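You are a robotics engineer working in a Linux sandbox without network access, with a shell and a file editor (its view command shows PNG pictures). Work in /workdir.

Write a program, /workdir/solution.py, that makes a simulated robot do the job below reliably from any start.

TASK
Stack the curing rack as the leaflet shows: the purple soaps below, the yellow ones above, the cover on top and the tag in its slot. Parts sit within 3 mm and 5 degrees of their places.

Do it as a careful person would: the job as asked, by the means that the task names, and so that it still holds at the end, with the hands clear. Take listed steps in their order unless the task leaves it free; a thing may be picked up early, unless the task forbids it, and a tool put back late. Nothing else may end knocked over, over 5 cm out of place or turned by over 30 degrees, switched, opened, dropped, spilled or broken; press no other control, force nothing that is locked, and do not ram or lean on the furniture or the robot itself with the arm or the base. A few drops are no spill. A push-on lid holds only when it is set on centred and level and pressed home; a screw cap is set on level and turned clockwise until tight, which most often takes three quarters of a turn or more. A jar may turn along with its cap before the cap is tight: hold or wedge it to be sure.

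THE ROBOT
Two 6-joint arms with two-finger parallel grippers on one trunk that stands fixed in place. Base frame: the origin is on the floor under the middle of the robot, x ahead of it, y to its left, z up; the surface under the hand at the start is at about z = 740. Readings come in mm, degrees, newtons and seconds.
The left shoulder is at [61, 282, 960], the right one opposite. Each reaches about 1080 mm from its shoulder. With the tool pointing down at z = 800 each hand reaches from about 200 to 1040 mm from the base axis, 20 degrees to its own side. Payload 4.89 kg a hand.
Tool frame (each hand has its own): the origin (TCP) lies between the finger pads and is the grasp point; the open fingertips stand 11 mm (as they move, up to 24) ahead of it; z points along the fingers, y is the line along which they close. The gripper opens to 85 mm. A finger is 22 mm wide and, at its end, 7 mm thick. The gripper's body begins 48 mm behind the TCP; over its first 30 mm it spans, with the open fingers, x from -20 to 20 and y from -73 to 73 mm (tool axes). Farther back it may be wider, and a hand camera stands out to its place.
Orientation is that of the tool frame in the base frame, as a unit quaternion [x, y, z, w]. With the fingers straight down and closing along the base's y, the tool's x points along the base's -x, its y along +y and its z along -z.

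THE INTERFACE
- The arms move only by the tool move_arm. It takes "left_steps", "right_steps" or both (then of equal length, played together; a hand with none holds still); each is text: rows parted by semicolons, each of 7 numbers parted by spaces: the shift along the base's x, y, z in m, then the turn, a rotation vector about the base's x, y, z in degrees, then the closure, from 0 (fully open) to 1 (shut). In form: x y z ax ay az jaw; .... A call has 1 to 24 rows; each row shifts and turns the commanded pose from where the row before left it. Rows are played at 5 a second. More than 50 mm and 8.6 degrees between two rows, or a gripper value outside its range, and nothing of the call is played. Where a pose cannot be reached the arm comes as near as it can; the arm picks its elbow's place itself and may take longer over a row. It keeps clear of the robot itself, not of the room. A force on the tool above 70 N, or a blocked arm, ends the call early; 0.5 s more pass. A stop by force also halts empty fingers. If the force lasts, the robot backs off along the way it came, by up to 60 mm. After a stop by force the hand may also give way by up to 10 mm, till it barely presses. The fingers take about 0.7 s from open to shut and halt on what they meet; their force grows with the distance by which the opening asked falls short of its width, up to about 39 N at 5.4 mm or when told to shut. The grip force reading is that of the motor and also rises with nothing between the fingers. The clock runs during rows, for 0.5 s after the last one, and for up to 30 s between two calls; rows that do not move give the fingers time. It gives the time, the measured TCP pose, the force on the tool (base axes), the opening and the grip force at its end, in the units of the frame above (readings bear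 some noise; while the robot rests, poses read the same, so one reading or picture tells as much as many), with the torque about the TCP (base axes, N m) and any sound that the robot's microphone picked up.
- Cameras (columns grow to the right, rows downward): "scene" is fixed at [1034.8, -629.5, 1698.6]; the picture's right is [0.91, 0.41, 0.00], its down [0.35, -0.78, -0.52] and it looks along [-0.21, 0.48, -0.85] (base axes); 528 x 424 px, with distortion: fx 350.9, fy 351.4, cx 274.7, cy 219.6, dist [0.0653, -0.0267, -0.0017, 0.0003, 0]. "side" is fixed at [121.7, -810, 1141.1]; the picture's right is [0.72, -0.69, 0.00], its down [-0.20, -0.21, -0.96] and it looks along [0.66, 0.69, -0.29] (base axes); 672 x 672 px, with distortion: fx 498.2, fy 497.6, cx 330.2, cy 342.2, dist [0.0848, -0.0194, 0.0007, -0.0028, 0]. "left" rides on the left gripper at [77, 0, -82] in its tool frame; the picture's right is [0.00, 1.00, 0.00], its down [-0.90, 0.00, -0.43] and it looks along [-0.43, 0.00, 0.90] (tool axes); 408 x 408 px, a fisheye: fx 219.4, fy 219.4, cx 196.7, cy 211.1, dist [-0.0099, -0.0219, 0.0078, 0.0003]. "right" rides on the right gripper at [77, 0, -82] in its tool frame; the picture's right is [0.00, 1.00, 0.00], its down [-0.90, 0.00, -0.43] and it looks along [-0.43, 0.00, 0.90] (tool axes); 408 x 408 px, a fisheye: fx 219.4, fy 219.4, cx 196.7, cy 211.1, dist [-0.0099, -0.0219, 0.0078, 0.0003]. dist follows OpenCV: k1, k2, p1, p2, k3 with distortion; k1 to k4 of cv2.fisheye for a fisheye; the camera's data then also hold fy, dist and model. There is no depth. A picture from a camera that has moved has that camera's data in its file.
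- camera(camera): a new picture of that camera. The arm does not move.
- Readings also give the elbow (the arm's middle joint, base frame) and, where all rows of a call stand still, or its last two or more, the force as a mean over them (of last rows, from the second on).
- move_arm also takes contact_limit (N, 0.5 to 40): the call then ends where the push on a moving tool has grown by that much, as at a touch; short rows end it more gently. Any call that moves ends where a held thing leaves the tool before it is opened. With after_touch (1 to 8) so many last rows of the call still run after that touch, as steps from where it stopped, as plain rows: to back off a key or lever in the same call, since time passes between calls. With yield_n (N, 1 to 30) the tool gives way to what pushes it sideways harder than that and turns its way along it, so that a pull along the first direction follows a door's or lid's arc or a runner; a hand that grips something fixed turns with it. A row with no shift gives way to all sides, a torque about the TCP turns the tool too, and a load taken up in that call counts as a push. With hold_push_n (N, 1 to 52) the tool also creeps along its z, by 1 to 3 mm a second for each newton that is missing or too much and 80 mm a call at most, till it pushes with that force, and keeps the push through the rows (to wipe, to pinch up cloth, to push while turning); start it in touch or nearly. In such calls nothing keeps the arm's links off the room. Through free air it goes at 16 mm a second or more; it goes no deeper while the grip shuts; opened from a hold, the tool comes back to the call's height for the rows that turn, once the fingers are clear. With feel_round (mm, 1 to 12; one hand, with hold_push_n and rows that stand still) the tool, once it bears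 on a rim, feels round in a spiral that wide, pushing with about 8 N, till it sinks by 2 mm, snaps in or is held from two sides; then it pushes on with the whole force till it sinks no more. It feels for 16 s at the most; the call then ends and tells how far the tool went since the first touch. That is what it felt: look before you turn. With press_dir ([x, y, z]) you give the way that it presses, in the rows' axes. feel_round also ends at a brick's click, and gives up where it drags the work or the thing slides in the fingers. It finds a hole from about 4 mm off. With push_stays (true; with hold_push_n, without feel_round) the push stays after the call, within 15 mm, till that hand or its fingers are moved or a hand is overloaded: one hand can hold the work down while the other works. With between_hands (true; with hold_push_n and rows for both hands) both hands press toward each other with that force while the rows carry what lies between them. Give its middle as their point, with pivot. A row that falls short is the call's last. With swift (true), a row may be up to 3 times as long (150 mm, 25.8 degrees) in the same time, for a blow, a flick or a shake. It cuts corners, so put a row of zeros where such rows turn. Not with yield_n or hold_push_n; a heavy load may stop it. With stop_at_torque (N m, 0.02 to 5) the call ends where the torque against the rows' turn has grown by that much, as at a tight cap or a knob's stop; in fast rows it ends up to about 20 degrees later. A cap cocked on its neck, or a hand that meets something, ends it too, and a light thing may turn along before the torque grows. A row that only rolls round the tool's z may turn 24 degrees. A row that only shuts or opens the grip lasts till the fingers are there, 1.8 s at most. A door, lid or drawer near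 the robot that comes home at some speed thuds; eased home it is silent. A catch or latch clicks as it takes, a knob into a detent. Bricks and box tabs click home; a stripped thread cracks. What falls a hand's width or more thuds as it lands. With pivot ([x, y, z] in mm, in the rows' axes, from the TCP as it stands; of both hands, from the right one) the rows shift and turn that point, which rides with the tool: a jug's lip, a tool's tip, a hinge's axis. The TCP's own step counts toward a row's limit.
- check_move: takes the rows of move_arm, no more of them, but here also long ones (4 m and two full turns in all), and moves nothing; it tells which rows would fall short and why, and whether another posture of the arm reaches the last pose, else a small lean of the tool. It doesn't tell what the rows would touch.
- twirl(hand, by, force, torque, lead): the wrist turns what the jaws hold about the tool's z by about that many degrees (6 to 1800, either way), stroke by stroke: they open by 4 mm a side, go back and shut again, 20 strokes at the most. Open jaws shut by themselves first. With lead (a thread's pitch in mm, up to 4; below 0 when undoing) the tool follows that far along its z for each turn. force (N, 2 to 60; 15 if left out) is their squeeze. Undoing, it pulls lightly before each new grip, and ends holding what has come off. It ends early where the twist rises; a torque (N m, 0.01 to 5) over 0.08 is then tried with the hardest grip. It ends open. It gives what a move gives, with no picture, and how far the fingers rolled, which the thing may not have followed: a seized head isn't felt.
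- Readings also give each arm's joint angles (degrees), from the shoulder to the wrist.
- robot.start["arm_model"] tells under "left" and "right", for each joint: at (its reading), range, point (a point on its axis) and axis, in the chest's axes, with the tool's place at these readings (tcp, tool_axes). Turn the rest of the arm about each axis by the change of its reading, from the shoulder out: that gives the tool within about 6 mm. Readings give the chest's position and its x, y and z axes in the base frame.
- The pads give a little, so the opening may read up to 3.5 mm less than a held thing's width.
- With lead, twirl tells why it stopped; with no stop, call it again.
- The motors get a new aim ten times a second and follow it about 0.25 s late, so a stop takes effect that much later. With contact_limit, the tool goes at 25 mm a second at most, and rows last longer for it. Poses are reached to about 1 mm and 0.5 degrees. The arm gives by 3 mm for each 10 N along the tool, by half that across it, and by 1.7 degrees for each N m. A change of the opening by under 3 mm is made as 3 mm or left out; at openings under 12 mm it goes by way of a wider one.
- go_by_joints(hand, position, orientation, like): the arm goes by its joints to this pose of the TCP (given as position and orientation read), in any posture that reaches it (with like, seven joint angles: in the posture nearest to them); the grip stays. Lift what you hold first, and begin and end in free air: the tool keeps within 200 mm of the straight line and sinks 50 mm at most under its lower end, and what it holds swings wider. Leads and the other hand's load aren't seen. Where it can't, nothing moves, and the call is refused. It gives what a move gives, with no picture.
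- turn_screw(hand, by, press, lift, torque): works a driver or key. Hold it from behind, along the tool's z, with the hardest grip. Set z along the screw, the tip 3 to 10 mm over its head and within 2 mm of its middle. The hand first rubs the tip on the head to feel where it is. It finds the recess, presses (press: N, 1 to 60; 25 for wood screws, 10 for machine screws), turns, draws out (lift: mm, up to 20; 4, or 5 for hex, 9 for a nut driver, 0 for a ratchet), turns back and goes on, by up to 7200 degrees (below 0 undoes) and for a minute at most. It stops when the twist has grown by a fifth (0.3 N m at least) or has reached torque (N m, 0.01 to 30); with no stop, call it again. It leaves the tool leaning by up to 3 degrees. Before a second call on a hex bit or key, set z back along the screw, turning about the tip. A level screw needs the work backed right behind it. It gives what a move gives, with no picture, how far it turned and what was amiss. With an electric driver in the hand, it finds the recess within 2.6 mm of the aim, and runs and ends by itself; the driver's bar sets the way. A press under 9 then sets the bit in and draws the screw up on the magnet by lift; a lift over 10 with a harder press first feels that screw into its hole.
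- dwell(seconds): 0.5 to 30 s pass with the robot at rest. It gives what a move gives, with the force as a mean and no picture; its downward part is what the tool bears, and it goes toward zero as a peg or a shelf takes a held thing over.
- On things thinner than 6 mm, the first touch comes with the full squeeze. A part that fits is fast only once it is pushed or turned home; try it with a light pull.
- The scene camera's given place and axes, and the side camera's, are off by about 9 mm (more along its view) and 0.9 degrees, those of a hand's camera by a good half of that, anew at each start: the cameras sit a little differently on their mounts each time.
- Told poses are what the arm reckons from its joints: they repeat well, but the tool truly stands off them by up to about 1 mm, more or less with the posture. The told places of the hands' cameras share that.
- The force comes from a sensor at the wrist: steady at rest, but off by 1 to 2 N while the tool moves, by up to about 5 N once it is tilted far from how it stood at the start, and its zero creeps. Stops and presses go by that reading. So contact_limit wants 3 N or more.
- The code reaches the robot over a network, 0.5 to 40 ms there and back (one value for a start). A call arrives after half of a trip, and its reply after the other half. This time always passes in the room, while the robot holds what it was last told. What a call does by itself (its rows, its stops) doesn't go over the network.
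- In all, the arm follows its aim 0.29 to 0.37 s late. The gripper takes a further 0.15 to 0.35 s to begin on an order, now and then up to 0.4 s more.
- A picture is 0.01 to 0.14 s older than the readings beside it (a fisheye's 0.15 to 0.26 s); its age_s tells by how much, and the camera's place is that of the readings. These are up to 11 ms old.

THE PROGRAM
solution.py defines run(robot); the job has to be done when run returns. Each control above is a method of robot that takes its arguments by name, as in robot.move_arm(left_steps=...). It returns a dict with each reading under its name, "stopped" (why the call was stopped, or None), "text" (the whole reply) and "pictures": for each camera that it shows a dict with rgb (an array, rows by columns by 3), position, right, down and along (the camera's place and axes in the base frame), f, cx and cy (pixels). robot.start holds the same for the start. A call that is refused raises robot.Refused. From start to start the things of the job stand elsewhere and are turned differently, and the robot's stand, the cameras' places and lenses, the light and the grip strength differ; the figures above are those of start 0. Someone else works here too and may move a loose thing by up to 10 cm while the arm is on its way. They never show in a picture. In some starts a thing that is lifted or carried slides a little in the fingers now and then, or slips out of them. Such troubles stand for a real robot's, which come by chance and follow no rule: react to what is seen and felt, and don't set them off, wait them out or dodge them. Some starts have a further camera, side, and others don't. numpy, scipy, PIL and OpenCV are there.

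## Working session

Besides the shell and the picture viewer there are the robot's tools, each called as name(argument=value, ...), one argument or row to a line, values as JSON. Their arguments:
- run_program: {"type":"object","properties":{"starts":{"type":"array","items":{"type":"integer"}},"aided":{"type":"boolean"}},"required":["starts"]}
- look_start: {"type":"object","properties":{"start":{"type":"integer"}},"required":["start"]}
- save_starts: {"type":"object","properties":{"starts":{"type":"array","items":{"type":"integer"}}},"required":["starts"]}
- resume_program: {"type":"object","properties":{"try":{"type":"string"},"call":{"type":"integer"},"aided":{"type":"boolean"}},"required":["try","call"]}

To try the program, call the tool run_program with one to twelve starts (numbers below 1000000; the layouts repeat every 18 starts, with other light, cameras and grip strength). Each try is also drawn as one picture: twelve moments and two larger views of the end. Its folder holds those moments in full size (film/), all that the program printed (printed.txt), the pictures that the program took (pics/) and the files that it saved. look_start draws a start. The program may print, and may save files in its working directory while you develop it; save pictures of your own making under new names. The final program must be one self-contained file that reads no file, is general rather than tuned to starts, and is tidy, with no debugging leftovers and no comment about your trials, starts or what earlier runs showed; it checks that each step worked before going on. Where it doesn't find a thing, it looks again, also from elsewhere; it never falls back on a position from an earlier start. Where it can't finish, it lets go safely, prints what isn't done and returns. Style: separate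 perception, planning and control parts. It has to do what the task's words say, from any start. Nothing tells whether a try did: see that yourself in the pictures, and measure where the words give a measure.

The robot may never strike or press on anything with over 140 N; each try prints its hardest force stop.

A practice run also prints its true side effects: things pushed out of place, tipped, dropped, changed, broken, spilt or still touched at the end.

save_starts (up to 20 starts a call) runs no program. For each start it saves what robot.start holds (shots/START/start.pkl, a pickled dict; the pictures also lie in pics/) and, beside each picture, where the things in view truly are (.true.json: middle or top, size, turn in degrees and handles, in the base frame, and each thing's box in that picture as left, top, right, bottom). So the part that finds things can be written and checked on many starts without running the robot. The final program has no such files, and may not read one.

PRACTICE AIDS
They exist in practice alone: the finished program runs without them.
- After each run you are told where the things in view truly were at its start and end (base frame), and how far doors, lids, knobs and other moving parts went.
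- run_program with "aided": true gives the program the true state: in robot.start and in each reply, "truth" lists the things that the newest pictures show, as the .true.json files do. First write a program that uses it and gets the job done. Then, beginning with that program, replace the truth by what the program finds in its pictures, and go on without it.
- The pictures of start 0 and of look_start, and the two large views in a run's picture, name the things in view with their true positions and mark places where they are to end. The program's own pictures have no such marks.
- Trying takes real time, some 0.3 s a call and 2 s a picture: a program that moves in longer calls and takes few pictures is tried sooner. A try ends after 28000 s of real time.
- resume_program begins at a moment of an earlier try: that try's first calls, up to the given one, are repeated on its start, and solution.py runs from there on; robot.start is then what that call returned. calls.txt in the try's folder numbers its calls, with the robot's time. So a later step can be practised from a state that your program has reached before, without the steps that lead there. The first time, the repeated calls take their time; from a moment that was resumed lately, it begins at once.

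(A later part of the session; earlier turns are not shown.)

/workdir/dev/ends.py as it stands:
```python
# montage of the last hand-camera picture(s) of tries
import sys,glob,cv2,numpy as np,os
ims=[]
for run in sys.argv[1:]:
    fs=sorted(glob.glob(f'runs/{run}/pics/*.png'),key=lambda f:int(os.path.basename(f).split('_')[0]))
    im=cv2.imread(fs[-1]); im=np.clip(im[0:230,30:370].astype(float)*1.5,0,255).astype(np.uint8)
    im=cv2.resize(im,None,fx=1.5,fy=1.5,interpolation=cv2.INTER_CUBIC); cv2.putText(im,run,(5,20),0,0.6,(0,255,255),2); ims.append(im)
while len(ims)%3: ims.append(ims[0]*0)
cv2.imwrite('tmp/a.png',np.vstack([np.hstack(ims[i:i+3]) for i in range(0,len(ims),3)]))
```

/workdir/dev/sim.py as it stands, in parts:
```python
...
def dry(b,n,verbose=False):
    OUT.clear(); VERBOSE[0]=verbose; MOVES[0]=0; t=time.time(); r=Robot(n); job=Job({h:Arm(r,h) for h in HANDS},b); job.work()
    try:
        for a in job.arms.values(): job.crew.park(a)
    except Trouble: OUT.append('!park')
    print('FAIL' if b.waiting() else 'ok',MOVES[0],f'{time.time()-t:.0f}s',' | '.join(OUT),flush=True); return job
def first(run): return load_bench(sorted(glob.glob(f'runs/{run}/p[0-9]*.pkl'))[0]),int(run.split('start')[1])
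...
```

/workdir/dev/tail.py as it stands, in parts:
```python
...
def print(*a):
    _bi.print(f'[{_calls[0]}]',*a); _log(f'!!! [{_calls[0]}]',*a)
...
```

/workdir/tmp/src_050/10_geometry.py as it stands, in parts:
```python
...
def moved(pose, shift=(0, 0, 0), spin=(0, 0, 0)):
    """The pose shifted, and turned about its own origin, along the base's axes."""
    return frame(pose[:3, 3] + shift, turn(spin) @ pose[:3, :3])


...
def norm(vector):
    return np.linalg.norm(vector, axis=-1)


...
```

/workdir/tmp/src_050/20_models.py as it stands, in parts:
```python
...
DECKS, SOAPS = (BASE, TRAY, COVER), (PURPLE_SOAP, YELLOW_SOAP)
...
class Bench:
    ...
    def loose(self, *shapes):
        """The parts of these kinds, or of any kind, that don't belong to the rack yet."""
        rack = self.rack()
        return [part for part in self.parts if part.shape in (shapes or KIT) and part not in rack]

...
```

run_program(
  starts=[396,397,398,399,400,401,402,403,404,405],
)

```text
start 396: the program ran to its end; ended at 1319 s after 541 calls; force stops 0; side effects: none; picture: runs/058_start396/film.png
truly, at the start (base frame, mm): curing rack base middle [796.0, -60.0, 766.0], turned -91.0 degrees; fresh lavender soap middle [771.0, 176.0, 762.0], turned -179.0 degrees; rack post middle [673.0, 37.0, 795.0], turned -91.0 degrees; fresh lavender soap middle [628.0, 296.0, 760.0], turned 179.0 degrees; rack post middle [674.0, 92.0, 795.0], turned -91.0 degrees; fresh lavender soap middle [765.0, 240.0, 778.0], turned -90.0 degrees; rack post middle [675.0, 147.0, 795.0], turned -91.0 degrees; fresh lavender soap middle [766.0, 300.0, 778.0], turned -94.0 degrees; rack post middle [676.0, 202.0, 795.0], turned -91.0 degrees; fresh lemongrass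 soap middle [808.0, -393.0, 762.0], turned -179.0 degrees; rack post middle [670.0, -153.0, 795.0], turned -91.0 degrees; fresh lemongrass soap middle [755.0, -300.0, 778.0], turned -93.0 degrees; rack post middle [669.0, -208.0, 795.0], turned -91.0 degrees; fresh lemongrass soap middle [662.0, -463.0, 762.0], turned 178.0 degrees; rack post middle [668.0, -263.0, 795.0], turned -91.0 degrees; fresh lemongrass soap middle [760.0, -482.0, 762.0], turned -95.0 degrees
truly, at the end (base frame, mm): curing rack base middle [796.0, -60.0, 766.0], turned -91.0 degrees; fresh lavender soap middle [796.0, -85.0, 800.0], turned 88.0 degrees; rack post middle [744.0, 58.0, 818.0], turned -96.0 degrees; fresh lavender soap middle [796.0, -132.0, 800.0], turned 89.0 degrees; rack post middle [853.0, 57.0, 818.0], turned -91.0 degrees; fresh lavender soap middle [796.0, -37.0, 800.0], turned -91.0 degrees; rack post middle [745.0, 59.0, 912.0], turned -91.0 degrees; fresh lavender soap middle [797.0, 12.0, 800.0], turned -91.0 degrees; rack post middle [853.0, 57.0, 912.0], turned -106.0 degrees; fresh lemongrass soap middle [798.0, 12.0, 894.0], turned -91.0 degrees; rack post middle [740.0, -177.0, 818.0], turned -107.0 degrees; fresh lemongrass soap middle [796.0, -133.0, 894.0], turned -91.0 degrees; rack post middle [848.0, -180.0, 818.0], turned -107.0 degrees; fresh lemongrass soap middle [797.0, -36.0, 894.0], turned -91.0 degrees; rack post middle [741.0, -178.0, 912.0], turned -107.0 degrees; fresh lemongrass soap middle [796.0, -84.0, 894.0], turned -91.0 degrees
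The rack is stacked.

start 397: the program ran to its end; ended at 1380 s after 550 calls; force stops 0; side effects: none; picture: runs/058_start397/film.png
truly, at the start (base frame, mm): curing rack base middle [854.0, -65.0, 766.0], turned -90.0 degrees; fresh lavender soap middle [796.0, 137.0, 762.0], turned 179.0 degrees; rack post middle [730.0, 30.0, 795.0], turned -90.0 degrees; fresh lavender soap middle [701.0, 280.0, 762.0], turned 159.0 degrees; rack post middle [730.0, 85.0, 795.0], turned -90.0 degrees; fresh lavender soap middle [818.0, 235.0, 778.0], turned -89.0 degrees; rack post middle [730.0, 140.0, 795.0], turned -90.0 degrees; fresh lavender soap middle [819.0, 325.0, 762.0], turned 140.0 degrees; rack post middle [730.0, 195.0, 795.0], turned -90.0 degrees; fresh lemongrass soap middle [818.0, -245.0, 778.0], turned -87.0 degrees; rack post middle [730.0, -160.0, 795.0], turned -90.0 degrees; fresh lemongrass soap middle [720.0, -440.0, 762.0], turned 169.0 degrees; rack post middle [730.0, -215.0, 795.0], turned -90.0 degrees; fresh lemongrass soap middle [818.0, -365.0, 778.0], turned -89.0 degrees; rack post middle [730.0, -270.0, 795.0], turned -90.0 degrees; fresh lemongrass soap middle [801.0, -313.0, 762.0], turned 179.0 degrees
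truly, at the end (base frame, mm): curing rack base middle [854.0, -65.0, 766.0], turned -90.0 degrees; fresh lavender soap middle [855.0, -41.0, 800.0], turned 91.0 degrees; rack post middle [801.0, 53.0, 818.0], turned -75.0 degrees; fresh lavender soap middle [855.0, -138.0, 800.0], turned -90.0 degrees; rack post middle [909.0, 53.0, 818.0], turned -120.0 degrees; fresh lavender soap middle [854.0, 8.0, 800.0], turned -90.0 degrees; rack post middle [801.0, 54.0, 912.0], turned -75.0 degrees; fresh lavender soap middle [855.0, -89.0, 800.0], turned 91.0 degrees; rack post middle [909.0, 54.0, 912.0], turned -91.0 degrees; fresh lemongrass soap middle [855.0, -89.0, 894.0], turned -90.0 degrees; rack post middle [801.0, -183.0, 818.0], turned -106.0 degrees; fresh lemongrass soap middle [855.0, 7.0, 894.0], turned -90.0 degrees; rack post middle [909.0, -183.0, 818.0], turned -76.0 degrees; fresh lemongrass soap middle [855.0, -137.0, 894.0], turned -90.0 degrees; rack post middle [801.0, -183.0, 912.0], turned -106.0 degrees; fresh lemongrass soap middle [856.0, -41.0, 894.0], turned -90.0 degrees
The rack is stacked.

start 398: the program ran to its end; ended at 1181 s after 486 calls; force stops 0; side effects: none; picture: runs/058_start398/film.png
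truly, at the start (base frame, mm): curing rack base middle [588.0, 474.0, 766.0], turned -45.0 degrees; fresh lavender soap middle [436.0, 576.0, 778.0], turned -42.0 degrees; rack post middle [433.0, 454.0, 795.0], turned -45.0 degrees; fresh lavender soap middle [242.0, 603.0, 762.0], turned -174.0 degrees; rack post middle [395.0, 493.0, 795.0], turned -45.0 degrees; fresh lavender soap middle [411.0, 654.0, 762.0], turned -139.0 degrees; rack post middle [356.0, 532.0, 795.0], turned -45.0 degrees; fresh lavender soap middle [309.0, 762.0, 762.0], turned 156.0 degrees; rack post middle [317.0, 571.0, 795.0], turned -45.0 degrees; fresh lemongrass soap middle [689.0, 320.0, 778.0], turned -42.0 degrees; rack post middle [567.0, 319.0, 795.0], turned -45.0 degrees; fresh lemongrass soap middle [732.0, 278.0, 778.0], turned -47.0 degrees; rack post middle [606.0, 280.0, 795.0], turned -45.0 degrees; fresh lemongrass soap middle [701.0, 117.0, 761.0], turned -135.0 degrees; rack post middle [645.0, 241.0, 795.0], turned -45.0 degrees; fresh lemongrass soap middle [839.0, 221.0, 762.0], turned -139.0 degrees
truly, at the end (base frame, mm): curing rack base middle [588.0, 474.0, 766.0], turned -45.0 degrees; fresh lavender soap middle [538.0, 525.0, 800.0], turned -46.0 degrees; rack post middle [467.0, 520.0, 818.0], turned -46.0 degrees; fresh lavender soap middle [640.0, 424.0, 800.0], turned -45.0 degrees; rack post middle [468.0, 520.0, 912.0], turned -31.0 degrees; fresh lavender soap middle [573.0, 492.0, 800.0], turned -46.0 degrees; rack post middle [545.0, 595.0, 912.0], turned -61.0 degrees; fresh lavender soap middle [606.0, 456.0, 800.0], turned -45.0 degrees; rack post middle [711.0, 428.0, 912.0], turned -77.0 degrees; fresh lemongrass soap middle [606.0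, 457.0, 894.0], turned 135.0 degrees; rack post middle [633.0, 352.0, 818.0], turned -47.0 degrees; fresh lemongrass soap middle [641.0, 423.0, 894.0], turned -45.0 degrees; rack post middle [710.0, 428.0, 818.0], turned -31.0 degrees; fresh lemongrass soap middle [572.0, 491.0, 894.0], turned 136.0 degrees; rack post middle [545.0, 596.0, 818.0], turned -16.0 degrees; fresh lemongrass soap middle [539.0, 525.0, 894.0], turned 135.0 degrees
The rack is stacked.

start 399: the program ran to its end; ended at 1285 s after 519 calls; force stops 0; side effects: none; picture: runs/058_start399/film.png
truly, at the start (base frame, mm): curing rack base middle [854.0, -65.0, 766.0], turned -90.0 degrees; fresh lavender soap middle [794.0, 105.0, 762.0], turned 179.0 degrees; rack post middle [730.0, 30.0, 795.0], turned -90.0 degrees; fresh lavender soap middle [818.0, 175.0, 778.0], turned -92.0 degrees; rack post middle [730.0, 85.0, 795.0], turned -90.0 degrees; fresh lavender soap middle [818.0, 235.0, 778.0], turned -89.0 degrees; rack post middle [730.0, 140.0, 795.0], turned -90.0 degrees; fresh lavender soap middle [833.0, 373.0, 761.0], turned 90.0 degrees; rack post middle [730.0, 195.0, 795.0], turned -90.0 degrees; fresh lemongrass soap middle [818.0, -245.0, 778.0], turned -87.0 degrees; rack post middle [730.0, -160.0, 795.0], turned -90.0 degrees; fresh lemongrass soap middle [691.0, -427.0, 762.0], turned -178.0 degrees; rack post middle [730.0, -215.0, 795.0], turned -90.0 degrees; fresh lemongrass soap middle [830.0, -330.0, 762.0], turned 179.0 degrees; rack post middle [730.0, -270.0, 795.0], turned -90.0 degrees; fresh lemongrass soap middle [834.0, -460.0, 762.0], turned -91.0 degrees
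truly, at the end (base frame, mm): curing rack base middle [854.0, -65.0, 766.0], turned -90.0 degrees; fresh lavender soap middle [855.0, -89.0, 800.0], turned 90.0 degrees; rack post middle [801.0, 54.0, 818.0], turned -75.0 degrees; fresh lavender soap middle [854.0, 7.0, 800.0], turned -90.0 degrees; rack post middle [909.0, 53.0, 818.0], turned -120.0 degrees; fresh lavender soap middle [854.0, -40.0, 800.0], turned -90.0 degrees; rack post middle [802.0, 54.0, 912.0], turned -75.0 degrees; fresh lavender soap middle [854.0, -137.0, 800.0], turned 89.0 degrees; rack post middle [909.0, 53.0, 912.0], turned -90.0 degrees; fresh lemongrass soap middle [855.0, -137.0, 894.0], turned -90.0 degrees; rack post middle [801.0, -183.0, 818.0], turned -105.0 degrees; fresh lemongrass soap middle [856.0, 7.0, 894.0], turned -90.0 degrees; rack post middle [909.0, -183.0, 818.0], turned -75.0 degrees; fresh lemongrass soap middle [855.0, -88.0, 894.0], turned -90.0 degrees; rack post middle [801.0, -183.0, 912.0], turned -106.0 degrees; fresh lemongrass soap middle [855.0, -41.0, 894.0], turned -89.0 degrees
The rack is stacked.

start 400: the program ran to its end; ended at 1327 s after 559 calls; force stops 0; side effects: none; picture: runs/058_start400/film.png
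truly, at the start (base frame, mm): curing rack base middle [738.0, -21.0, 766.0], turned -82.0 degrees; fresh lavender soap middle [594.0, 353.0, 762.0], turned 177.0 degrees; rack post middle [630.0, 80.0, 795.0], turned -90.0 degrees; fresh lavender soap middle [718.0, 225.0, 778.0], turned -92.0 degrees; rack post middle [630.0, 135.0, 795.0], turned -90.0 degrees; fresh lavender soap middle [718.0, 285.0, 778.0], turned -89.0 degrees; rack post middle [630.0, 190.0, 795.0], turned -90.0 degrees; fresh lavender soap middle [718.0, 345.0, 778.0], turned -93.0 degrees; rack post middle [630.0, 245.0, 795.0], turned -90.0 degrees; fresh lemongrass soap middle [718.0, -195.0, 778.0], turned -87.0 degrees; rack post middle [630.0, -110.0, 795.0], turned -90.0 degrees; fresh lemongrass soap middle [719.0, -242.0, 762.0], turned 170.0 degrees; rack post middle [630.0, -165.0, 795.0], turned -90.0 degrees; fresh lemongrass soap middle [718.0, -315.0, 778.0], turned -89.0 degrees; rack post middle [630.0, -220.0, 795.0], turned -90.0 degrees; fresh lemongrass soap middle [667.0, -407.0, 762.0], turned -72.0 degrees
truly, at the end (base frame, mm): curing rack base middle [738.0, -21.0, 766.0], turned -82.0 degrees; fresh lavender soap middle [749.0, -92.0, 800.0], turned 98.0 degrees; rack post middle [669.0, 89.0, 818.0], turned -97.0 degrees; fresh lavender soap middle [729.0, 51.0, 800.0], turned -81.0 degrees; rack post middle [776.0, 104.0, 818.0], turned -66.0 degrees; fresh lavender soap middle [743.0, -45.0, 800.0], turned -82.0 degrees; rack post middle [670.0, 89.0, 912.0], turned -111.0 degrees; fresh lavender soap middle [735.0, 2.0, 800.0], turned -82.0 degrees; rack post middle [776.0, 104.0, 912.0], turned -97.0 degrees; fresh lemongrass soap middle [742.0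, -44.0, 894.0], turned -82.0 degrees; rack post middle [703.0, -145.0, 818.0], turned -97.0 degrees; fresh lemongrass soap middle [735.0, 3.0, 894.0], turned -82.0 degrees; rack post middle [809.0, -130.0, 818.0], turned -126.0 degrees; fresh lemongrass soap middle [749.0, -92.0, 894.0], turned -82.0 degrees; rack post middle [702.0, -145.0, 912.0], turned -82.0 degrees; fresh lemongrass soap middle [729.0, 51.0, 894.0], turned -82.0 degrees
The rack is stacked.

start 401: the program ran to its end; ended at 1508 s after 611 calls; force stops 0; side effects: none; picture: runs/058_start401/film.png
truly, at the start (base frame, mm): curing rack base middle [854.0, -65.0, 766.0], turned -90.0 degrees; fresh lavender soap middle [707.0, 301.0, 762.0], turned -168.0 degrees; rack post middle [730.0, 30.0, 795.0], turned -90.0 degrees; fresh lavender soap middle [851.0, 139.0, 762.0], turned -179.0 degrees; rack post middle [730.0, 85.0, 795.0], turned -90.0 degrees; fresh lavender soap middle [805.0, 245.0, 762.0], turned -179.0 degrees; rack post middle [730.0, 140.0, 795.0], turned -90.0 degrees; fresh lavender soap middle [832.0, 333.0, 762.0], turned 73.0 degrees; rack post middle [730.0, 195.0, 795.0], turned -90.0 degrees; fresh lemongrass soap middle [725.0, -417.0, 762.0], turned -179.0 degrees; rack post middle [730.0, -160.0, 795.0], turned -90.0 degrees; fresh lemongrass soap middle [815.0, -267.0, 762.0], turned -179.0 degrees; rack post middle [730.0, -215.0, 795.0], turned -90.0 degrees; fresh lemongrass soap middle [794.0, -377.0, 762.0], turned -179.0 degrees; rack post middle [730.0, -270.0, 795.0], turned -90.0 degrees; fresh lemongrass soap middle [821.0, -463.0, 762.0], turned -179.0 degrees
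truly, at the end (base frame, mm): curing rack base middle [854.0, -65.0, 766.0], turned -90.0 degrees; fresh lavender soap middle [856.0, -41.0, 800.0], turned 90.0 degrees; rack post middle [801.0, 53.0, 818.0], turned -75.0 degrees; fresh lavender soap middle [855.0, -89.0, 800.0], turned 90.0 degrees; rack post middle [909.0, 52.0, 818.0], turned -120.0 degrees; fresh lavender soap middle [855.0, 6.0, 800.0], turned 90.0 degrees; rack post middle [801.0, 52.0, 912.0], turned -76.0 degrees; fresh lavender soap middle [855.0, -137.0, 800.0], turned -90.0 degrees; rack post middle [909.0, 52.0, 912.0], turned -91.0 degrees; fresh lemongrass soap middle [855.0, -138.0, 894.0], turned -90.0 degrees; rack post middle [801.0, -184.0, 818.0], turned -105.0 degrees; fresh lemongrass soap middle [855.0, 7.0, 894.0], turned -90.0 degrees; rack post middle [909.0, -183.0, 818.0], turned -76.0 degrees; fresh lemongrass soap middle [855.0, -90.0, 894.0], turned -90.0 degrees; rack post middle [801.0, -184.0, 912.0], turned -105.0 degrees; fresh lemongrass soap middle [855.0, -41.0, 894.0], turned -90.0 degrees
The rack is stacked.

start 402: the program ran to its end; ended at 1474 s after 594 calls; force stops 0; side effects: none; picture: runs/058_start402/film.png
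truly, at the start (base frame, mm): curing rack base middle [856.0, -16.0, 766.0], turned -92.0 degrees; fresh lavender soap middle [737.0, 316.0, 762.0], turned -147.0 degrees; rack post middle [735.0, 83.0, 795.0], turned -92.0 degrees; fresh lavender soap middle [844.0, 165.0, 762.0], turned 177.0 degrees; rack post middle [736.0, 138.0, 795.0], turned -92.0 degrees; fresh lavender soap middle [832.0, 274.0, 762.0], turned 177.0 degrees; rack post middle [738.0, 193.0, 795.0], turned -92.0 degrees; fresh lavender soap middle [824.0, 399.0, 762.0], turned 104.0 degrees; rack post middle [740.0, 248.0, 795.0], turned -92.0 degrees; fresh lemongrass soap middle [814.0, -194.0, 778.0], turned -89.0 degrees; rack post middle [728.0, -106.0, 795.0], turned -92.0 degrees; fresh lemongrass soap middle [812.0, -254.0, 778.0], turned -94.0 degrees; rack post middle [727.0, -161.0, 795.0], turned -92.0 degrees; fresh lemongrass soap middle [698.0, -370.0, 762.0], turned -160.0 degrees; rack post middle [725.0, -216.0, 795.0], turned -92.0 degrees; fresh lemongrass soap middle [838.0, -376.0, 762.0], turned 177.0 degrees
truly, at the end (base frame, mm): curing rack base middle [856.0, -16.0, 766.0], turned -92.0 degrees; fresh lavender soap middle [859.0, 56.0, 800.0], turned 88.0 degrees; rack post middle [806.0, 105.0, 818.0], turned -77.0 degrees; fresh lavender soap middle [859.0, 8.0, 800.0], turned 89.0 degrees; rack post middle [914.0, 101.0, 818.0], turned -122.0 degrees; fresh lavender soap middle [856.0, -39.0, 800.0], turned 88.0 degrees; rack post middle [806.0, 105.0, 912.0], turned -78.0 degrees; fresh lavender soap middle [854.0, -87.0, 800.0], turned 88.0 degrees; rack post middle [914.0, 101.0, 912.0], turned -107.0 degrees; fresh lemongrass soap middle [855.0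, -40.0, 894.0], turned -92.0 degrees; rack post middle [798.0, -131.0, 818.0], turned -108.0 degrees; fresh lemongrass soap middle [854.0, -87.0, 894.0], turned -92.0 degrees; rack post middle [907.0, -135.0, 818.0], turned -63.0 degrees; fresh lemongrass soap middle [859.0, 57.0, 894.0], turned -92.0 degrees; rack post middle [798.0, -132.0, 912.0], turned -107.0 degrees; fresh lemongrass soap middle [858.0, 10.0, 894.0], turned 88.0 degrees
The rack is stacked.

start 403: the program ran to its end; ended at 1488 s after 605 calls; force stops 0; side effects: none; picture: runs/058_start403/film.png
truly, at the start (base frame, mm): curing rack base middle [754.0, 35.0, 766.0], turned -90.0 degrees; fresh lavender soap middle [721.0, 197.0, 778.0], turned -99.0 degrees; rack post middle [630.0, 130.0, 795.0], turned -90.0 degrees; fresh lavender soap middle [715.0, 262.0, 762.0], turned -174.0 degrees; rack post middle [630.0, 185.0, 795.0], turned -90.0 degrees; fresh lavender soap middle [718.0, 335.0, 778.0], turned -89.0 degrees; rack post middle [630.0, 240.0, 795.0], turned -90.0 degrees; fresh lavender soap middle [743.0, 438.0, 762.0], turned 102.0 degrees; rack post middle [630.0, 295.0, 795.0], turned -90.0 degrees; fresh lemongrass soap middle [677.0, -327.0, 762.0], turned -174.0 degrees; rack post middle [630.0, -60.0, 795.0], turned -90.0 degrees; fresh lemongrass soap middle [701.0, -185.0, 762.0], turned -174.0 degrees; rack post middle [630.0, -115.0, 795.0], turned -90.0 degrees; fresh lemongrass soap middle [585.0, -314.0, 761.0], turned -180.0 degrees; rack post middle [630.0, -170.0, 795.0], turned -90.0 degrees; fresh lemongrass soap middle [729.0, -399.0, 761.0], turned -90.0 degrees
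truly, at the end (base frame, mm): curing rack base middle [754.0, 35.0, 766.0], turned -90.0 degrees; fresh lavender soap middle [754.0, 59.0, 800.0], turned -90.0 degrees; rack post middle [701.0, 153.0, 818.0], turned -90.0 degrees; fresh lavender soap middle [755.0, 11.0, 800.0], turned 90.0 degrees; rack post middle [701.0, 153.0, 912.0], turned -72.0 degrees; fresh lavender soap middle [755.0, 107.0, 800.0], turned -90.0 degrees; rack post middle [809.0, 153.0, 818.0], turned -75.0 degrees; fresh lavender soap middle [755.0, -38.0, 800.0], turned 90.0 degrees; rack post middle [809.0, 153.0, 912.0], turned -92.0 degrees; fresh lemongrass soap middle [755.0, 58.0, 894.0], turned -90.0 degrees; rack post middle [701.0, -83.0, 818.0], turned -90.0 degrees; fresh lemongrass soap middle [755.0, 107.0, 894.0], turned -90.0 degrees; rack post middle [809.0, -83.0, 818.0], turned -107.0 degrees; fresh lemongrass soap middle [755.0, 10.0, 894.0], turned -90.0 degrees; rack post middle [701.0, -83.0, 912.0], turned -90.0 degrees; fresh lemongrass soap middle [755.0, -38.0, 894.0], turned -90.0 degrees
Trouble: the post slipped out of the fingers.
The rack is stacked.

start 404: the program ran to its end; ended at 1389 s after 552 calls; force stops 0; side effects: none; picture: runs/058_start404/film.png
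truly, at the start (base frame, mm): curing rack base middle [804.0, -15.0, 766.0], turned -90.0 degrees; fresh lavender soap middle [628.0, 37.0, 759.0], turned -180.0 degrees; rack post middle [680.0, 80.0, 795.0], turned -90.0 degrees; fresh lavender soap middle [771.0, 204.0, 762.0], turned -177.0 degrees; rack post middle [680.0, 135.0, 795.0], turned -90.0 degrees; fresh lavender soap middle [768.0, 285.0, 778.0], turned -89.0 degrees; rack post middle [680.0, 190.0, 795.0], turned -90.0 degrees; fresh lavender soap middle [769.0, 376.0, 762.0], turned 91.0 degrees; rack post middle [680.0, 245.0, 795.0], turned -90.0 degrees; fresh lemongrass soap middle [765.0, -178.0, 762.0], turned -177.0 degrees; rack post middle [680.0, -110.0, 795.0], turned -90.0 degrees; fresh lemongrass soap middle [628.0, -346.0, 760.0], turned -180.0 degrees; rack post middle [680.0, -165.0, 795.0], turned -90.0 degrees; fresh lemongrass soap middle [751.0, -261.0, 762.0], turned -177.0 degrees; rack post middle [680.0, -220.0, 795.0], turned -90.0 degrees; fresh lemongrass soap middle [710.0, -399.0, 762.0], turned -158.0 degrees
truly, at the end (base frame, mm): curing rack base middle [804.0, -15.0, 766.0], turned -90.0 degrees; fresh lavender soap middle [806.0, 9.0, 800.0], turned -90.0 degrees; rack post middle [751.0, 103.0, 818.0], turned -75.0 degrees; fresh lavender soap middle [804.0, -39.0, 800.0], turned 91.0 degrees; rack post middle [859.0, 103.0, 818.0], turned -75.0 degrees; fresh lavender soap middle [805.0, 57.0, 800.0], turned -90.0 degrees; rack post middle [860.0, 103.0, 912.0], turned -120.0 degrees; fresh lavender soap middle [805.0, -88.0, 800.0], turned -90.0 degrees; rack post middle [859.0, -133.0, 912.0], turned -120.0 degrees; fresh lemongrass soap middle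 [804.0, 57.0, 894.0], turned -90.0 degrees; rack post middle [751.0, -133.0, 818.0], turned -105.0 degrees; fresh lemongrass soap middle [805.0, -39.0, 894.0], turned -90.0 degrees; rack post middle [859.0, -133.0, 818.0], turned -104.0 degrees; fresh lemongrass soap middle [805.0, 8.0, 894.0], turned -90.0 degrees; rack post middle [752.0, 104.0, 912.0], turned -90.0 degrees; fresh lemongrass soap middle [805.0, -87.0, 894.0], turned -91.0 degrees
The rack is stacked.

start 405: the program ran to its end; ended at 1467 s after 586 calls; force stops 0; side effects: none; picture: runs/058_start405/film.png
truly, at the start (base frame, mm): curing rack base middle [838.0, -28.0, 766.0], turned -90.0 degrees; fresh lavender soap middle [781.0, 260.0, 762.0], turned 176.0 degrees; rack post middle [714.0, 68.0, 795.0], turned -90.0 degrees; fresh lavender soap middle [753.0, 412.0, 760.0], turned 90.0 degrees; rack post middle [714.0, 123.0, 795.0], turned -90.0 degrees; fresh lavender soap middle [822.0, 405.0, 762.0], turned 90.0 degrees; rack post middle [715.0, 178.0, 795.0], turned -90.0 degrees; fresh lavender soap middle [804.0, 332.0, 778.0], turned -93.0 degrees; rack post middle [715.0, 233.0, 795.0], turned -90.0 degrees; fresh lemongrass soap middle [800.0, -208.0, 778.0], turned -87.0 degrees; rack post middle [713.0, -122.0, 795.0], turned -90.0 degrees; fresh lemongrass soap middle [800.0, -268.0, 778.0], turned -92.0 degrees; rack post middle [712.0, -177.0, 795.0], turned -90.0 degrees; fresh lemongrass soap middle [745.0, -446.0, 762.0], turned -95.0 degrees; rack post middle [712.0, -232.0, 795.0], turned -90.0 degrees; fresh lemongrass soap middle [728.0, -358.0, 762.0], turned 176.0 degrees
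truly, at the end (base frame, mm): curing rack base middle [838.0, -28.0, 766.0], turned -90.0 degrees; fresh lavender soap middle [838.0, -52.0, 800.0], turned 90.0 degrees; rack post middle [785.0, 91.0, 818.0], turned -75.0 degrees; fresh lavender soap middle [839.0, -4.0, 800.0], turned 90.0 degrees; rack post middle [893.0, 89.0, 818.0], turned -121.0 degrees; fresh lavender soap middle [838.0, -100.0, 800.0], turned -91.0 degrees; rack post middle [785.0, 91.0, 912.0], turned -75.0 degrees; fresh lavender soap middle [839.0, 45.0, 800.0], turned -90.0 degrees; rack post middle [893.0, 90.0, 912.0], turned -106.0 degrees; fresh lemongrass soap middle [838.0, -53.0, 894.0], turned -91.0 degrees; rack post middle [783.0, -145.0, 818.0], turned -107.0 degrees; fresh lemongrass soap middle [837.0, -100.0, 894.0], turned -91.0 degrees; rack post middle [891.0, -146.0, 818.0], turned -61.0 degrees; fresh lemongrass soap middle [839.0, 44.0, 894.0], turned -90.0 degrees; rack post middle [783.0, -146.0, 912.0], turned -106.0 degrees; fresh lemongrass soap middle [839.0, -4.0, 894.0], turned -90.0 degrees
Trouble: no purple soap can be brought to its place.
The rack is stacked.
```

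```bash
cd /workdir; python3 dev/ends.py $(ls runs | grep ^058); ls runs/058_start403 runs/058_start403/pics | head -12; head -c 1200 runs/058_start403/printed.txt; cat > dev/t75.py <<'E'
import numpy as np
# true end positions as reported: base (x,y,yaw); soaps (x,y,yaw); posts (x,y)
D={396:((796,-60,-91),[(796,-85,88),(796,-132,89),(796,-37,-91),(797,12,-91),(798,12,-91),(796,-133,-91),(797,-36,-91),(796,-84,-91)],[(744,58),(853,57),(745,59),(853,57),(740,-177),(848,-180),(741,-178)]),
397:((854,-65,-90),[(855,-41,91),(855,-138,-90),(854,8,-90),(855,-89,91),(855,-89,-90),(855,7,-90),(855,-137,-90),(856,-41,-90)],[(801,53),(909,53),(801,54),(909,54),(801,-183),(909,-183),(801,-183)]),
398:((588,474,-45),[(538,525,-46),(640,424,-45),(573,492,-46),(606,456,-45),(606,457,135),(641,423,-45),(572,491,136),(539,525,135)],[(467,520),(468,520),(545,595),(711,428),(633,352),(710,428),(545,596)]),
399:((854,-65,-90),[(855,-89,90),(854,7,-90),(854,-40,-90),(854,-137,89),(855,-137,-90),(856,7,-90),(855,-88,-90),(855,-41,-89)],[(801,54),(909,53),(802,54),(909,53),(801,-183),(909,-183),(801,-183)]),
400:((738,-21,-82),[(749,-92,98),(729,51,-81),(743,-45,-82),(735,2,-82),(742,-44,-82),(735,3,-82),(749,-92,-82),(729,51,-82)],[(669,89),(776,104),(670,89),(776,104),(703,-145),(809,-130),(702,-145)]),
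401:((854,-65,-90),[(856,-41,90),(855,-89,90),(855,6,90),(855,-137,-90),(855,-138,-90),(855,7,-90),(855,-90,-90),(855,-41,-90)],[(801,53),(909,52),(801,52),(909,52),(801,-184),(909,-183),(801,-184)]),
402:((856,-16,-92),[(859,56,88),(859,8,89),(856,-39,88),(854,-87,88),(855,-40,-92),(854,-87,-92),(859,57,-92),(858,10,88)],[(806,105),(914,101),(806,105),(914,101),(798,-131),(907,-135),(798,-132)]),
403:((754,35,-90),[(754,59,-90),(755,11,90),(755,107,-90),(755,-38,90),(755,58,-90),(755,107,-90),(755,10,-90),(755,-38,-90)],[(701,153),(701,153),(809,153),(809,153),(701,-83),(809,-83),(701,-83)]),
404:((804,-15,-90),[(806,9,-90),(804,-39,91),(805,57,-90),(805,-88,-90),(804,57,-90),(805,-39,-90),(805,8,-90),(805,-87,-91)],[(751,103),(859,103),(860,103),(859,-133),(751,-133),(859,-133),(752,104)]),
405:((838,-28,-90),[(838,-52,90),(839,-4,90),(838,-100,-91),(839,45,-90),(838,-53,-91),(837,-100,-91),(839,44,-90),(839,-4,-90)],[(785,91),(893,89),(785,91),(893,90),(783,-145),(891,-146),(783,-146)])}
for n,(b,S,P) in D.items():
    a=np.radians(b[2]+90); R=np.array([[np.cos(a),-np.sin(a)],[np.sin(a),np.cos(a)]]); loc=lambda p:(np.array(p[:2])-b[:2])@R-(1,0)
    s=max(min(np.linalg.norm(loc(p)-(0,y)) for y in(-72.3,-24.1,24.1,72.3)) for p in S); t=max(abs((p[2]-b[2]+90)%180-90) for p in S)
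    q=max(np.linalg.norm(abs(loc(p))-(54,118)) for p in P); print(n,f'soaps {s:.1f} mm {t} deg, posts {q:.1f} mm')
E
python3 dev/t75.py
```

```text
runs/058_start403:
calls.txt
film
film.png
pics
printed.txt
solution.py

runs/058_start403/pics:
000_left.json
000_left.png
000_right.json
Trouble: the post slipped out of the fingers.
The rack is stacked.
396 soaps 1.8 mm 1 deg, posts 1.4 mm
397 soaps 1.2 mm 1 deg, posts 1.0 mm
398 soaps 1.7 mm 1 deg, posts 2.0 mm
399 soaps 1.3 mm 1 deg, posts 1.4 mm
400 soaps 1.2 mm 1 deg, posts 1.1 mm
401 soaps 1.3 mm 0 deg, posts 1.0 mm
402 soaps 2.0 mm 1 deg, posts 1.7 mm
403 soaps 1.1 mm 0 deg, posts 0.0 mm
404 soaps 1.1 mm 1 deg, posts 1.4 mm
405 soaps 2.0 mm 1 deg, posts 2.2 mm
```

View /workdir/tmp/a.png

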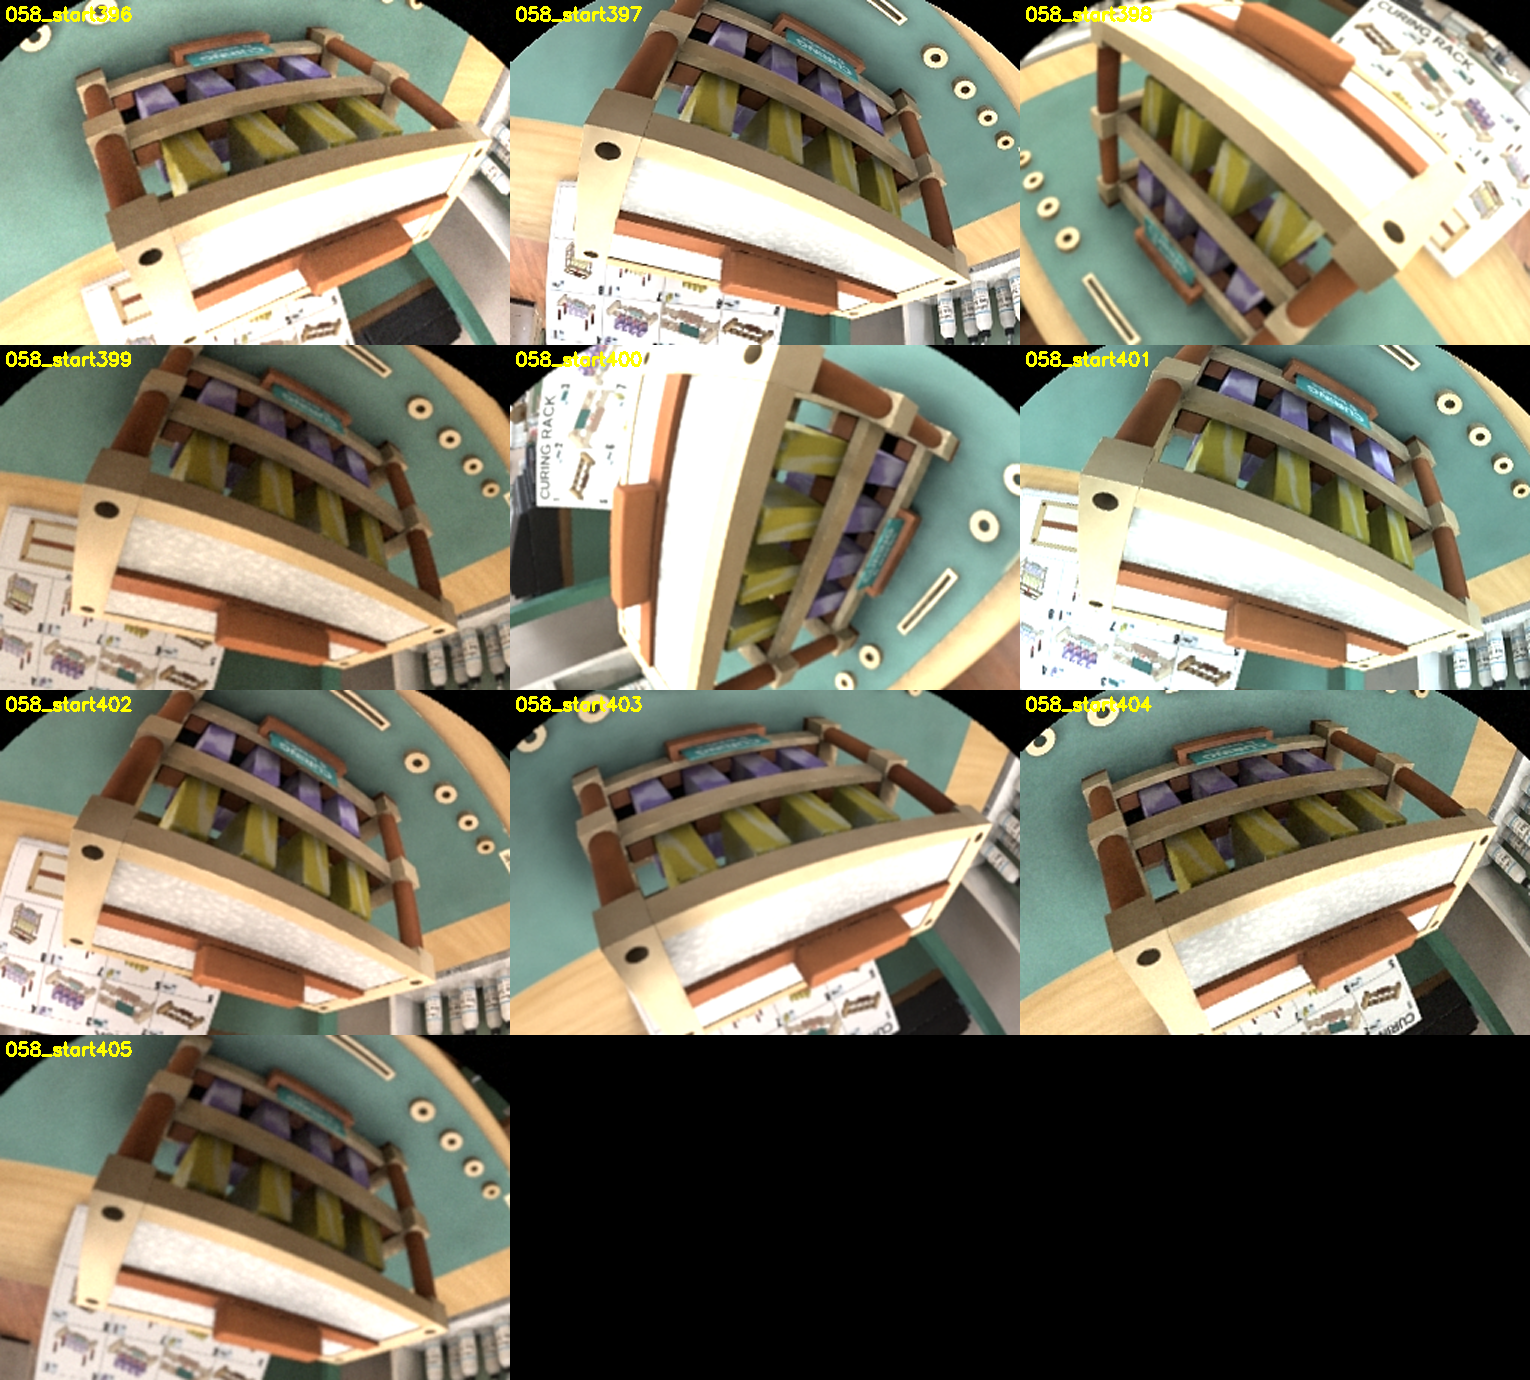

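```bash
cd /workdir; sed -n '/^class Planner/,$p' src/40_planning.py
```

```text
class Planner:
    """Chooses hands and grasps. A hold is a grasp of one hand on a part that rests in some pose."""

    LEAST_GAP = 1.5
    HOVER = 35.0
    EASY = 6.0  # the cost up to which a move is made without looking for a better one
    STOP = 2.0  # the cost of setting a part down on its way

    def __init__(self, bench, kinematics, hands, failed=()):
        self.bench, self.kinematics, self.hands, self.failed = bench, kinematics, hands, failed
        self.parking = {hand: parking(arm, bench) for hand, arm in kinematics.items()}
        self.known, self.barred = {}, []

    def obstacles(self, hand, without):
        idle = [arm.body(self.parking[other]) for other, arm in self.kinematics.items() if other != hand]
        return Boxes.join([self.bench.obstacles(without), *idle])

    def holds(self, part, pose, plays):
        """For each hand and grasp, the best free hold on a part in a pose, unless it is like a barred one.

        `plays` gives the cost of each play that may be left beside the pads, the widest first.
        """
        def allowed(hold):
            return not any(hold.hand == old.hand and norm((hold.pose - old.pose)[:3, 3]) < 1
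                           and np.abs(hold.tool - old.tool)[:3, :3].max() < 0.1 for old in self.barred)

        request = (part, pose.tobytes(), *plays)
        if request not in self.known:
            self.known[request] = {(hand, number): hold for hand in self.hands
                                   for number, hold in self._holds_of(hand, part, pose, plays)}
        return {key: hold for key, hold in self.known[request].items() if allowed(hold)}

    def _holds_of(self, hand, part, pose, plays):
        """Yields numbers of grasps with holds for them; a later hold for a number is a better one."""
        kinematics, obstacles, turns = self.kinematics[hand], self.obstacles(hand, [part]), part.shape.alike
        if part.shape is POST:
            turns = [alike @ frame(rotation=turn(angle * Z)) for alike in turns for angle in range(0, 360, 15)]
        spared = 3.0 * lies_thin(part.shape, pose) * Z
        for number, grasp in enumerate(grasps_of(part.shape)):
            tools = [tool for tool in (pose @ alike @ grasp.pose for alike in turns)
                     if tool[2, 2] < -0.35 and abs(tool[2, 1]) < 0.45]
            least = np.inf
            for strain, n in sorted((self._strain(kinematics, tool), n) for n, tool in enumerate(tools)):
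                if strain >= least:
                    break
                opening, risk = self._room(kinematics, obstacles, grasp, moved(tools[n], spared), plays)
                if strain + risk < least:
                    least = strain + risk
                    yield number, Hold(hand, grasp, tools[n], opening, least, pose)

    def _room(self, kinematics, obstacles, grasp, tool, plays):
        """The widest opening for which there is room round a grasp, and a cost for how tight that room is."""
        for play, cost in plays.items():
            opening = clear_opening(grasp, play)
            hand = gripper(round(grasp.width), round(opening))
            gap = Space(kinematics, obstacles, hand).shaft_gap(tool, 6.0)
            if gap >= self.LEAST_GAP:
                berth = Space(kinematics, FURNITURE.at(self.bench.mat.pose), hand).gap(tool, 20.0)
                return opening, cost + 0.12 * (6.0 - gap) + 0.15 * (20.0 - berth)
        return None, np.inf

    def _strain(self, kinematics, tool):
        """What a pose and the hover above it ask of an arm; infinite where it can't take them."""
        posture = kinematics.posture(tool)
        if posture.ease < 2:
            return np.inf
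        ease = min(posture.ease, kinematics.posture(moved(tool, self.HOVER * Z)).ease)
        if ease < 0:
            return np.inf
        tilt = np.degrees(np.arccos(np.clip(-tool[2, 2], -1, 1)))
        return (tilt / 50) ** 2 + max(0.0, 14 - ease) / 7 + abs(posture.angles[2]) / 400

    def picks(self, part):
        """The holds on a part where it rests; those like the ones that have failed cost more."""
        def penalty(hold):
            return sum(2.0 if old.grasp is hold.grasp else 1.2 for old in self.failed
                       if old.hand == hold.hand and old.grasp.width == hold.grasp.width
                       and norm((old.pose - hold.pose)[:3, 3]) < 10 and old.tool[:3, 2] @ hold.tool[:3, 2] > 0.9)

        return {key: hold._replace(cost=hold.cost + penalty(hold))
                for key, hold in self.holds(part, part.pose, {7.0: 0.0, 4.0: 0.5, 2.0: 3.5}).items()}

    def places(self, part, pose):
        """The holds with which a part can be seated in a pose."""
        return {key: hold for key, hold in self.holds(part, pose, {4.0: 0.0}).items() if hold.grasp.cost < MAKESHIFT}

    def stops(self, part, pose):
        """The holds with which a part can be set down in a pose and taken up again."""
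        return self.holds(part, pose, {7.0: 0.0})

    @staticmethod
    def pair(picks, places):
        """The cheapest pick and place with the same hand and grasp."""
        pairs = [Pair(picks[key].cost + places[key].cost + picks[key].grasp.cost, picks[key], places[key])
                 for key in sorted(picks.keys() & places.keys())]
        return min(pairs, key=lambda pair: pair.cost, default=Pair(np.inf, None, None))

    def next_move(self, seats):
        """The next move towards filling one of the seats for which the arm has free ways, or None."""
        for _ in range(40):
            move = self._choose(seats)
            blocked = move and self._blocked(move)
            if not blocked:
                return move
            self.barred.append(blocked)
        return None

    def shove(self, part, pick):
        """The shift by which the open hand is to push a part off the mat's edge before it grips; None if by none."""
        shift, kinematics = off_the_edge(self.bench.mat.pose, part.shape, part.pose), self.kinematics[pick.hand]
        if shift is None or abs(pick.tool[:3, 1] @ unit(shift)) < 0.9:
            return None
        space = Space(kinematics, self.obstacles(pick.hand, [part])[2:], gripper(round(pick.opening)),
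                      part.shape.hull.at(inverse(pick.tool) @ part.pose))
        end = moved(pick.tool, shift + (pick.opening - pick.grasp.width) / 2 * unit(shift))
        return shift if space.gap(end) > 0 and kinematics.posture(end).ease > 0 else None

    def _blocked(self, move):
        """The hold of a move that the arm can't get to from its parking pose, or back from; else None."""
        bench, (part, pick, place, seat) = self.bench, move
        kinematics, home = self.kinematics[pick.hand], self.parking[pick.hand]
        wide, narrow = (Space(kinematics, self.obstacles(pick.hand, []), gripper(round(opening)))
                        for opening in (FULL_OPENING, pick.opening))
        loaded = Space(kinematics, self.obstacles(pick.hand, [part]), gripper(round(pick.grasp.width)),
                       part.shape.hull.at(inverse(pick.tool) @ part.pose))
        first, last = over_part(wide, bench, part, pick.tool), moved(place.tool, 30 * Z)
        third = over_rack(loaded, bench, place.tool) if seat else last
        trips = [(pick, wide, home, first), (pick, narrow, first, clear_of(part, pick.tool, 8)),
                 (pick, loaded, lifted(pick.tool), home), (place, loaded, home, third), (place, loaded, third, last)]
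        return next((hold for hold, space, start, goal in trips
                     if space.way(start, goal, bench.safe_height()) is None), None)

    def _choose(self, seats):
        """The cheapest move towards filling one of the seats. What lies on a deck is taken first."""
        parts = self.bench.loose(seats[0].shape)
        for part in self.bench.clutter():
            move = self._fill([part], seats) if part in parts else None
            move = move or self._set_aside(part)
            if move:
                return move
        return (self._fill(parts, seats) or self._unblock(parts, seats)) if parts else None

    def _fill(self, parts, seats):
        """The best move of one of the parts straight into a seat, or to a stop on the way there."""
        picks = {part: self.picks(part) for part in parts}
        places = {seat: self.places(parts[0], self.bench.place_of(seat)) for seat in seats}
        least, best = np.inf, None
        for part, seat in itertools.product(parts, seats):
            cost, pick, place = self.pair(picks[part], places[seat])
            cost += norm(part.position - self.bench.place_of(seat)[:3, 3]) / 500
            if cost < least:
                least, best = cost, Move(part, pick, place, seat)
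        places = [holds for holds in places.values() if holds]
        takeable = [part for part in parts if picks[part] and places]
        for part in sorted(takeable, key=lambda part: min(hold.cost for hold in picks[part].values())):
            if least < self.EASY + self.STOP * (best is not None and best.seat is None):
                break
            cost, first = self._regrasp(part, picks[part], places)
            if cost < least:
                least, best = cost, Move(part, first.pick, first.place, None)
        return best

    def _regrasp(self, part, picks, places):
        """The cost of the best route to a seat by way of one or two stops, and the pair of holds that begins it."""
        reached, onward, best = [], [], (np.inf, None)
        for number, poses in enumerate(self.resting_places(part)):
            for there in (self.stops(part, pose) for pose in poses):
                first, last = self.pair(picks, there), min(self.pair(there, holds).cost for holds in places)
                reached += [(first, there, last)] if first.pick else []
                onward += [(there, last)] if last < np.inf else []
            routes = [(first.cost + last + self.STOP, first) for first, _, last in reached]
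            if number >= 2:
                routes += [(first.cost + self.pair(here, there).cost + last + 2.5 * self.STOP, first)
                           for (first, here, _), (there, last) in itertools.product(reached, onward)]
            best = min(routes + [best], key=lambda route: route[0])
            if best[0] < (self.EASY + self.STOP if number < 2 else np.inf):
                break
        return best

    def _set_aside(self, part, avoided=()):
        """A move of a part to an open place, far from the avoided ones."""
        picks = self.picks(part)
        for poses in self.resting_places(part, avoided) if picks else []:
            best = min((self.pair(picks, self.stops(part, pose)) for pose in poses), key=lambda pair: pair.cost)
            if best.pick:
                return Move(part, best.pick, best.place, None)
        return None

    def _unblock(self, parts, seats):
        """A move that takes away the loose thing which keeps the hands most from the parts, or from the seats."""
        def options(without):
            planner = copy.copy(self)
            planner.bench, planner.known = copy.copy(self.bench), {}
            planner.bench.parts = [part for part in self.bench.parts if part is not without]
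            return np.array([sum(len(planner.picks(part)) for part in parts),
                             sum(len(planner.places(parts[0], self.bench.place_of(seat))) for seat in seats)])

        wanted = parts + [Part(seat.shape, self.bench.place_of(seat)) for seat in seats]
        hulls, now = Boxes.join(part.hull() for part in wanted), options(None)
        gains = {other: (options(other) - now)[now.argmin()]
                 for other in self.bench.loose() if other.hull().gap(hulls, 120) < 120}
        blockers = sorted((other for other in gains if gains[other] > 0), key=lambda other: -gains[other])
        return next(filter(None, (self._set_aside(other, wanted) for other in blockers)), None)

    def resting_places(self, part, avoided=()):
        """Groups of poses in which a part could be set down: empty holders, then open spots; the handiest first."""
        bench, mat = self.bench, self.bench.mat.pose
        others = Boxes.join([bench.obstacles(without=[part])[2:],
                             *(other.hull().grown(70) for other in avoided if other is not part)])
        for stand in bench.stands:
            if stand.shape is HOLDERS.get(part.shape) and all(
                    norm(other.position - stand.position) > (110 if other in avoided else 15) for other in bench.parts):
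                yield [stand.pose]
        stances = part.shape.stances[1:] if part.shape in HOLDERS else part.shape.stances[:2]
        yaws = range(0, 360 if part.shape is TAG else 180, 30)
        half = min(0.4 * norm(part.shape.size[:2]), 70)
        spots = []
        for x, y in itertools.product(range(-140, 141, 35), range(-560, 561, 35)):
            spot = mat @ frame((x, y, 0 if abs(y) < MAT_HALF[1] else -MAT_THICKNESS))
            room = Boxes.spanning([span(half, half, (1, 60))]).at(spot).gap(others, 50)
            way = norm(spot[:3, 3] - bench.base.position) + norm(spot[:3, 3] - part.position) / 2
            spots += [(way - 6 * room, spot)] if room > 12 else []
        taken = []
        for _, spot in sorted(spots, key=lambda entry: entry[0]):
            if len(taken) < 12 and all(norm(spot[:3, 3] - other) > 65 for other in taken):
                poses = [spot @ frame(rotation=turn(yaw * Z)) @ stance for stance in stances for yaw in yaws]
                poses = [pose for pose in poses if self._rests(part.shape.hull.at(pose), others)
                         and off_the_edge(mat, part.shape, pose) is None]
                if poses:
                    taken.append(spot[:3, 3])
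                    yield poses

    def _rests(self, hull, others):
        """Whether a hull lies firmly on the mat or wholly beside one of its ends, and clear of other things."""
        corners = apply(inverse(self.bench.mat.pose), hull.corners())[:, :2]
        core = 0.6 * corners + 0.4 * corners.mean(0)
        firm = (np.abs(core) < MAT_HALF).all() or (np.abs(np.abs(corners) - (0, 525)) < (190, 85)).all()
        return firm and hull.gap(others, 12) >= 12
```

```bash
cd /workdir && cat > dev/t76.py <<'E'
# dry runs with jittered loose parts
exec(open('dev/sim.py').read().split("if __name__")[0])
for run in sys.argv[2:]:
    for k in range(int(sys.argv[1])):
        b,n=first(run); d=np.random.default_rng(k)
        for p in b.loose(*SOAPS): p.pose=moved(p.pose,d.normal(size=3)*(.6,.6,0),d.normal()*.5*Z)
        builtins.print(run,k,end=' '); dry(b,n)
E
timeout 560 python3 dev/t76.py 6 047_start225 > tmp/o1.txt 2>&1 & timeout 560 python3 dev/t76.py 6 037_start207 > tmp/o2.txt 2>&1; wait; cut -c1-260 tmp/o1.txt tmp/o2.txt
```

```text
047_start225 0 ok 22 74s 
047_start225 1 ok 22 73s 
047_start225 2 ok 22 76s 
047_start225 3 ok 22 72s 
047_start225 4 ok 22 74s 
047_start225 5 ok 22 87s b1 | b1
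037_start207 0 ok 22 83s b1 | b1
037_start207 1 ok 23 80s 
037_start207 2 ok 23 83s 
037_start207 3 ok 21 71s 
037_start207 4 FAIL 4 126s b1 | !no purple soap can be brought to its place.@ | b1 | !no purple soap can be brought to its place.@ | b1 | !no purple soap can be brought to its place.@ | b1 | !no purple soap can be brought to its place.@ | b1 | !no purple soap 
037_start207 5 ok 22 78s 
```

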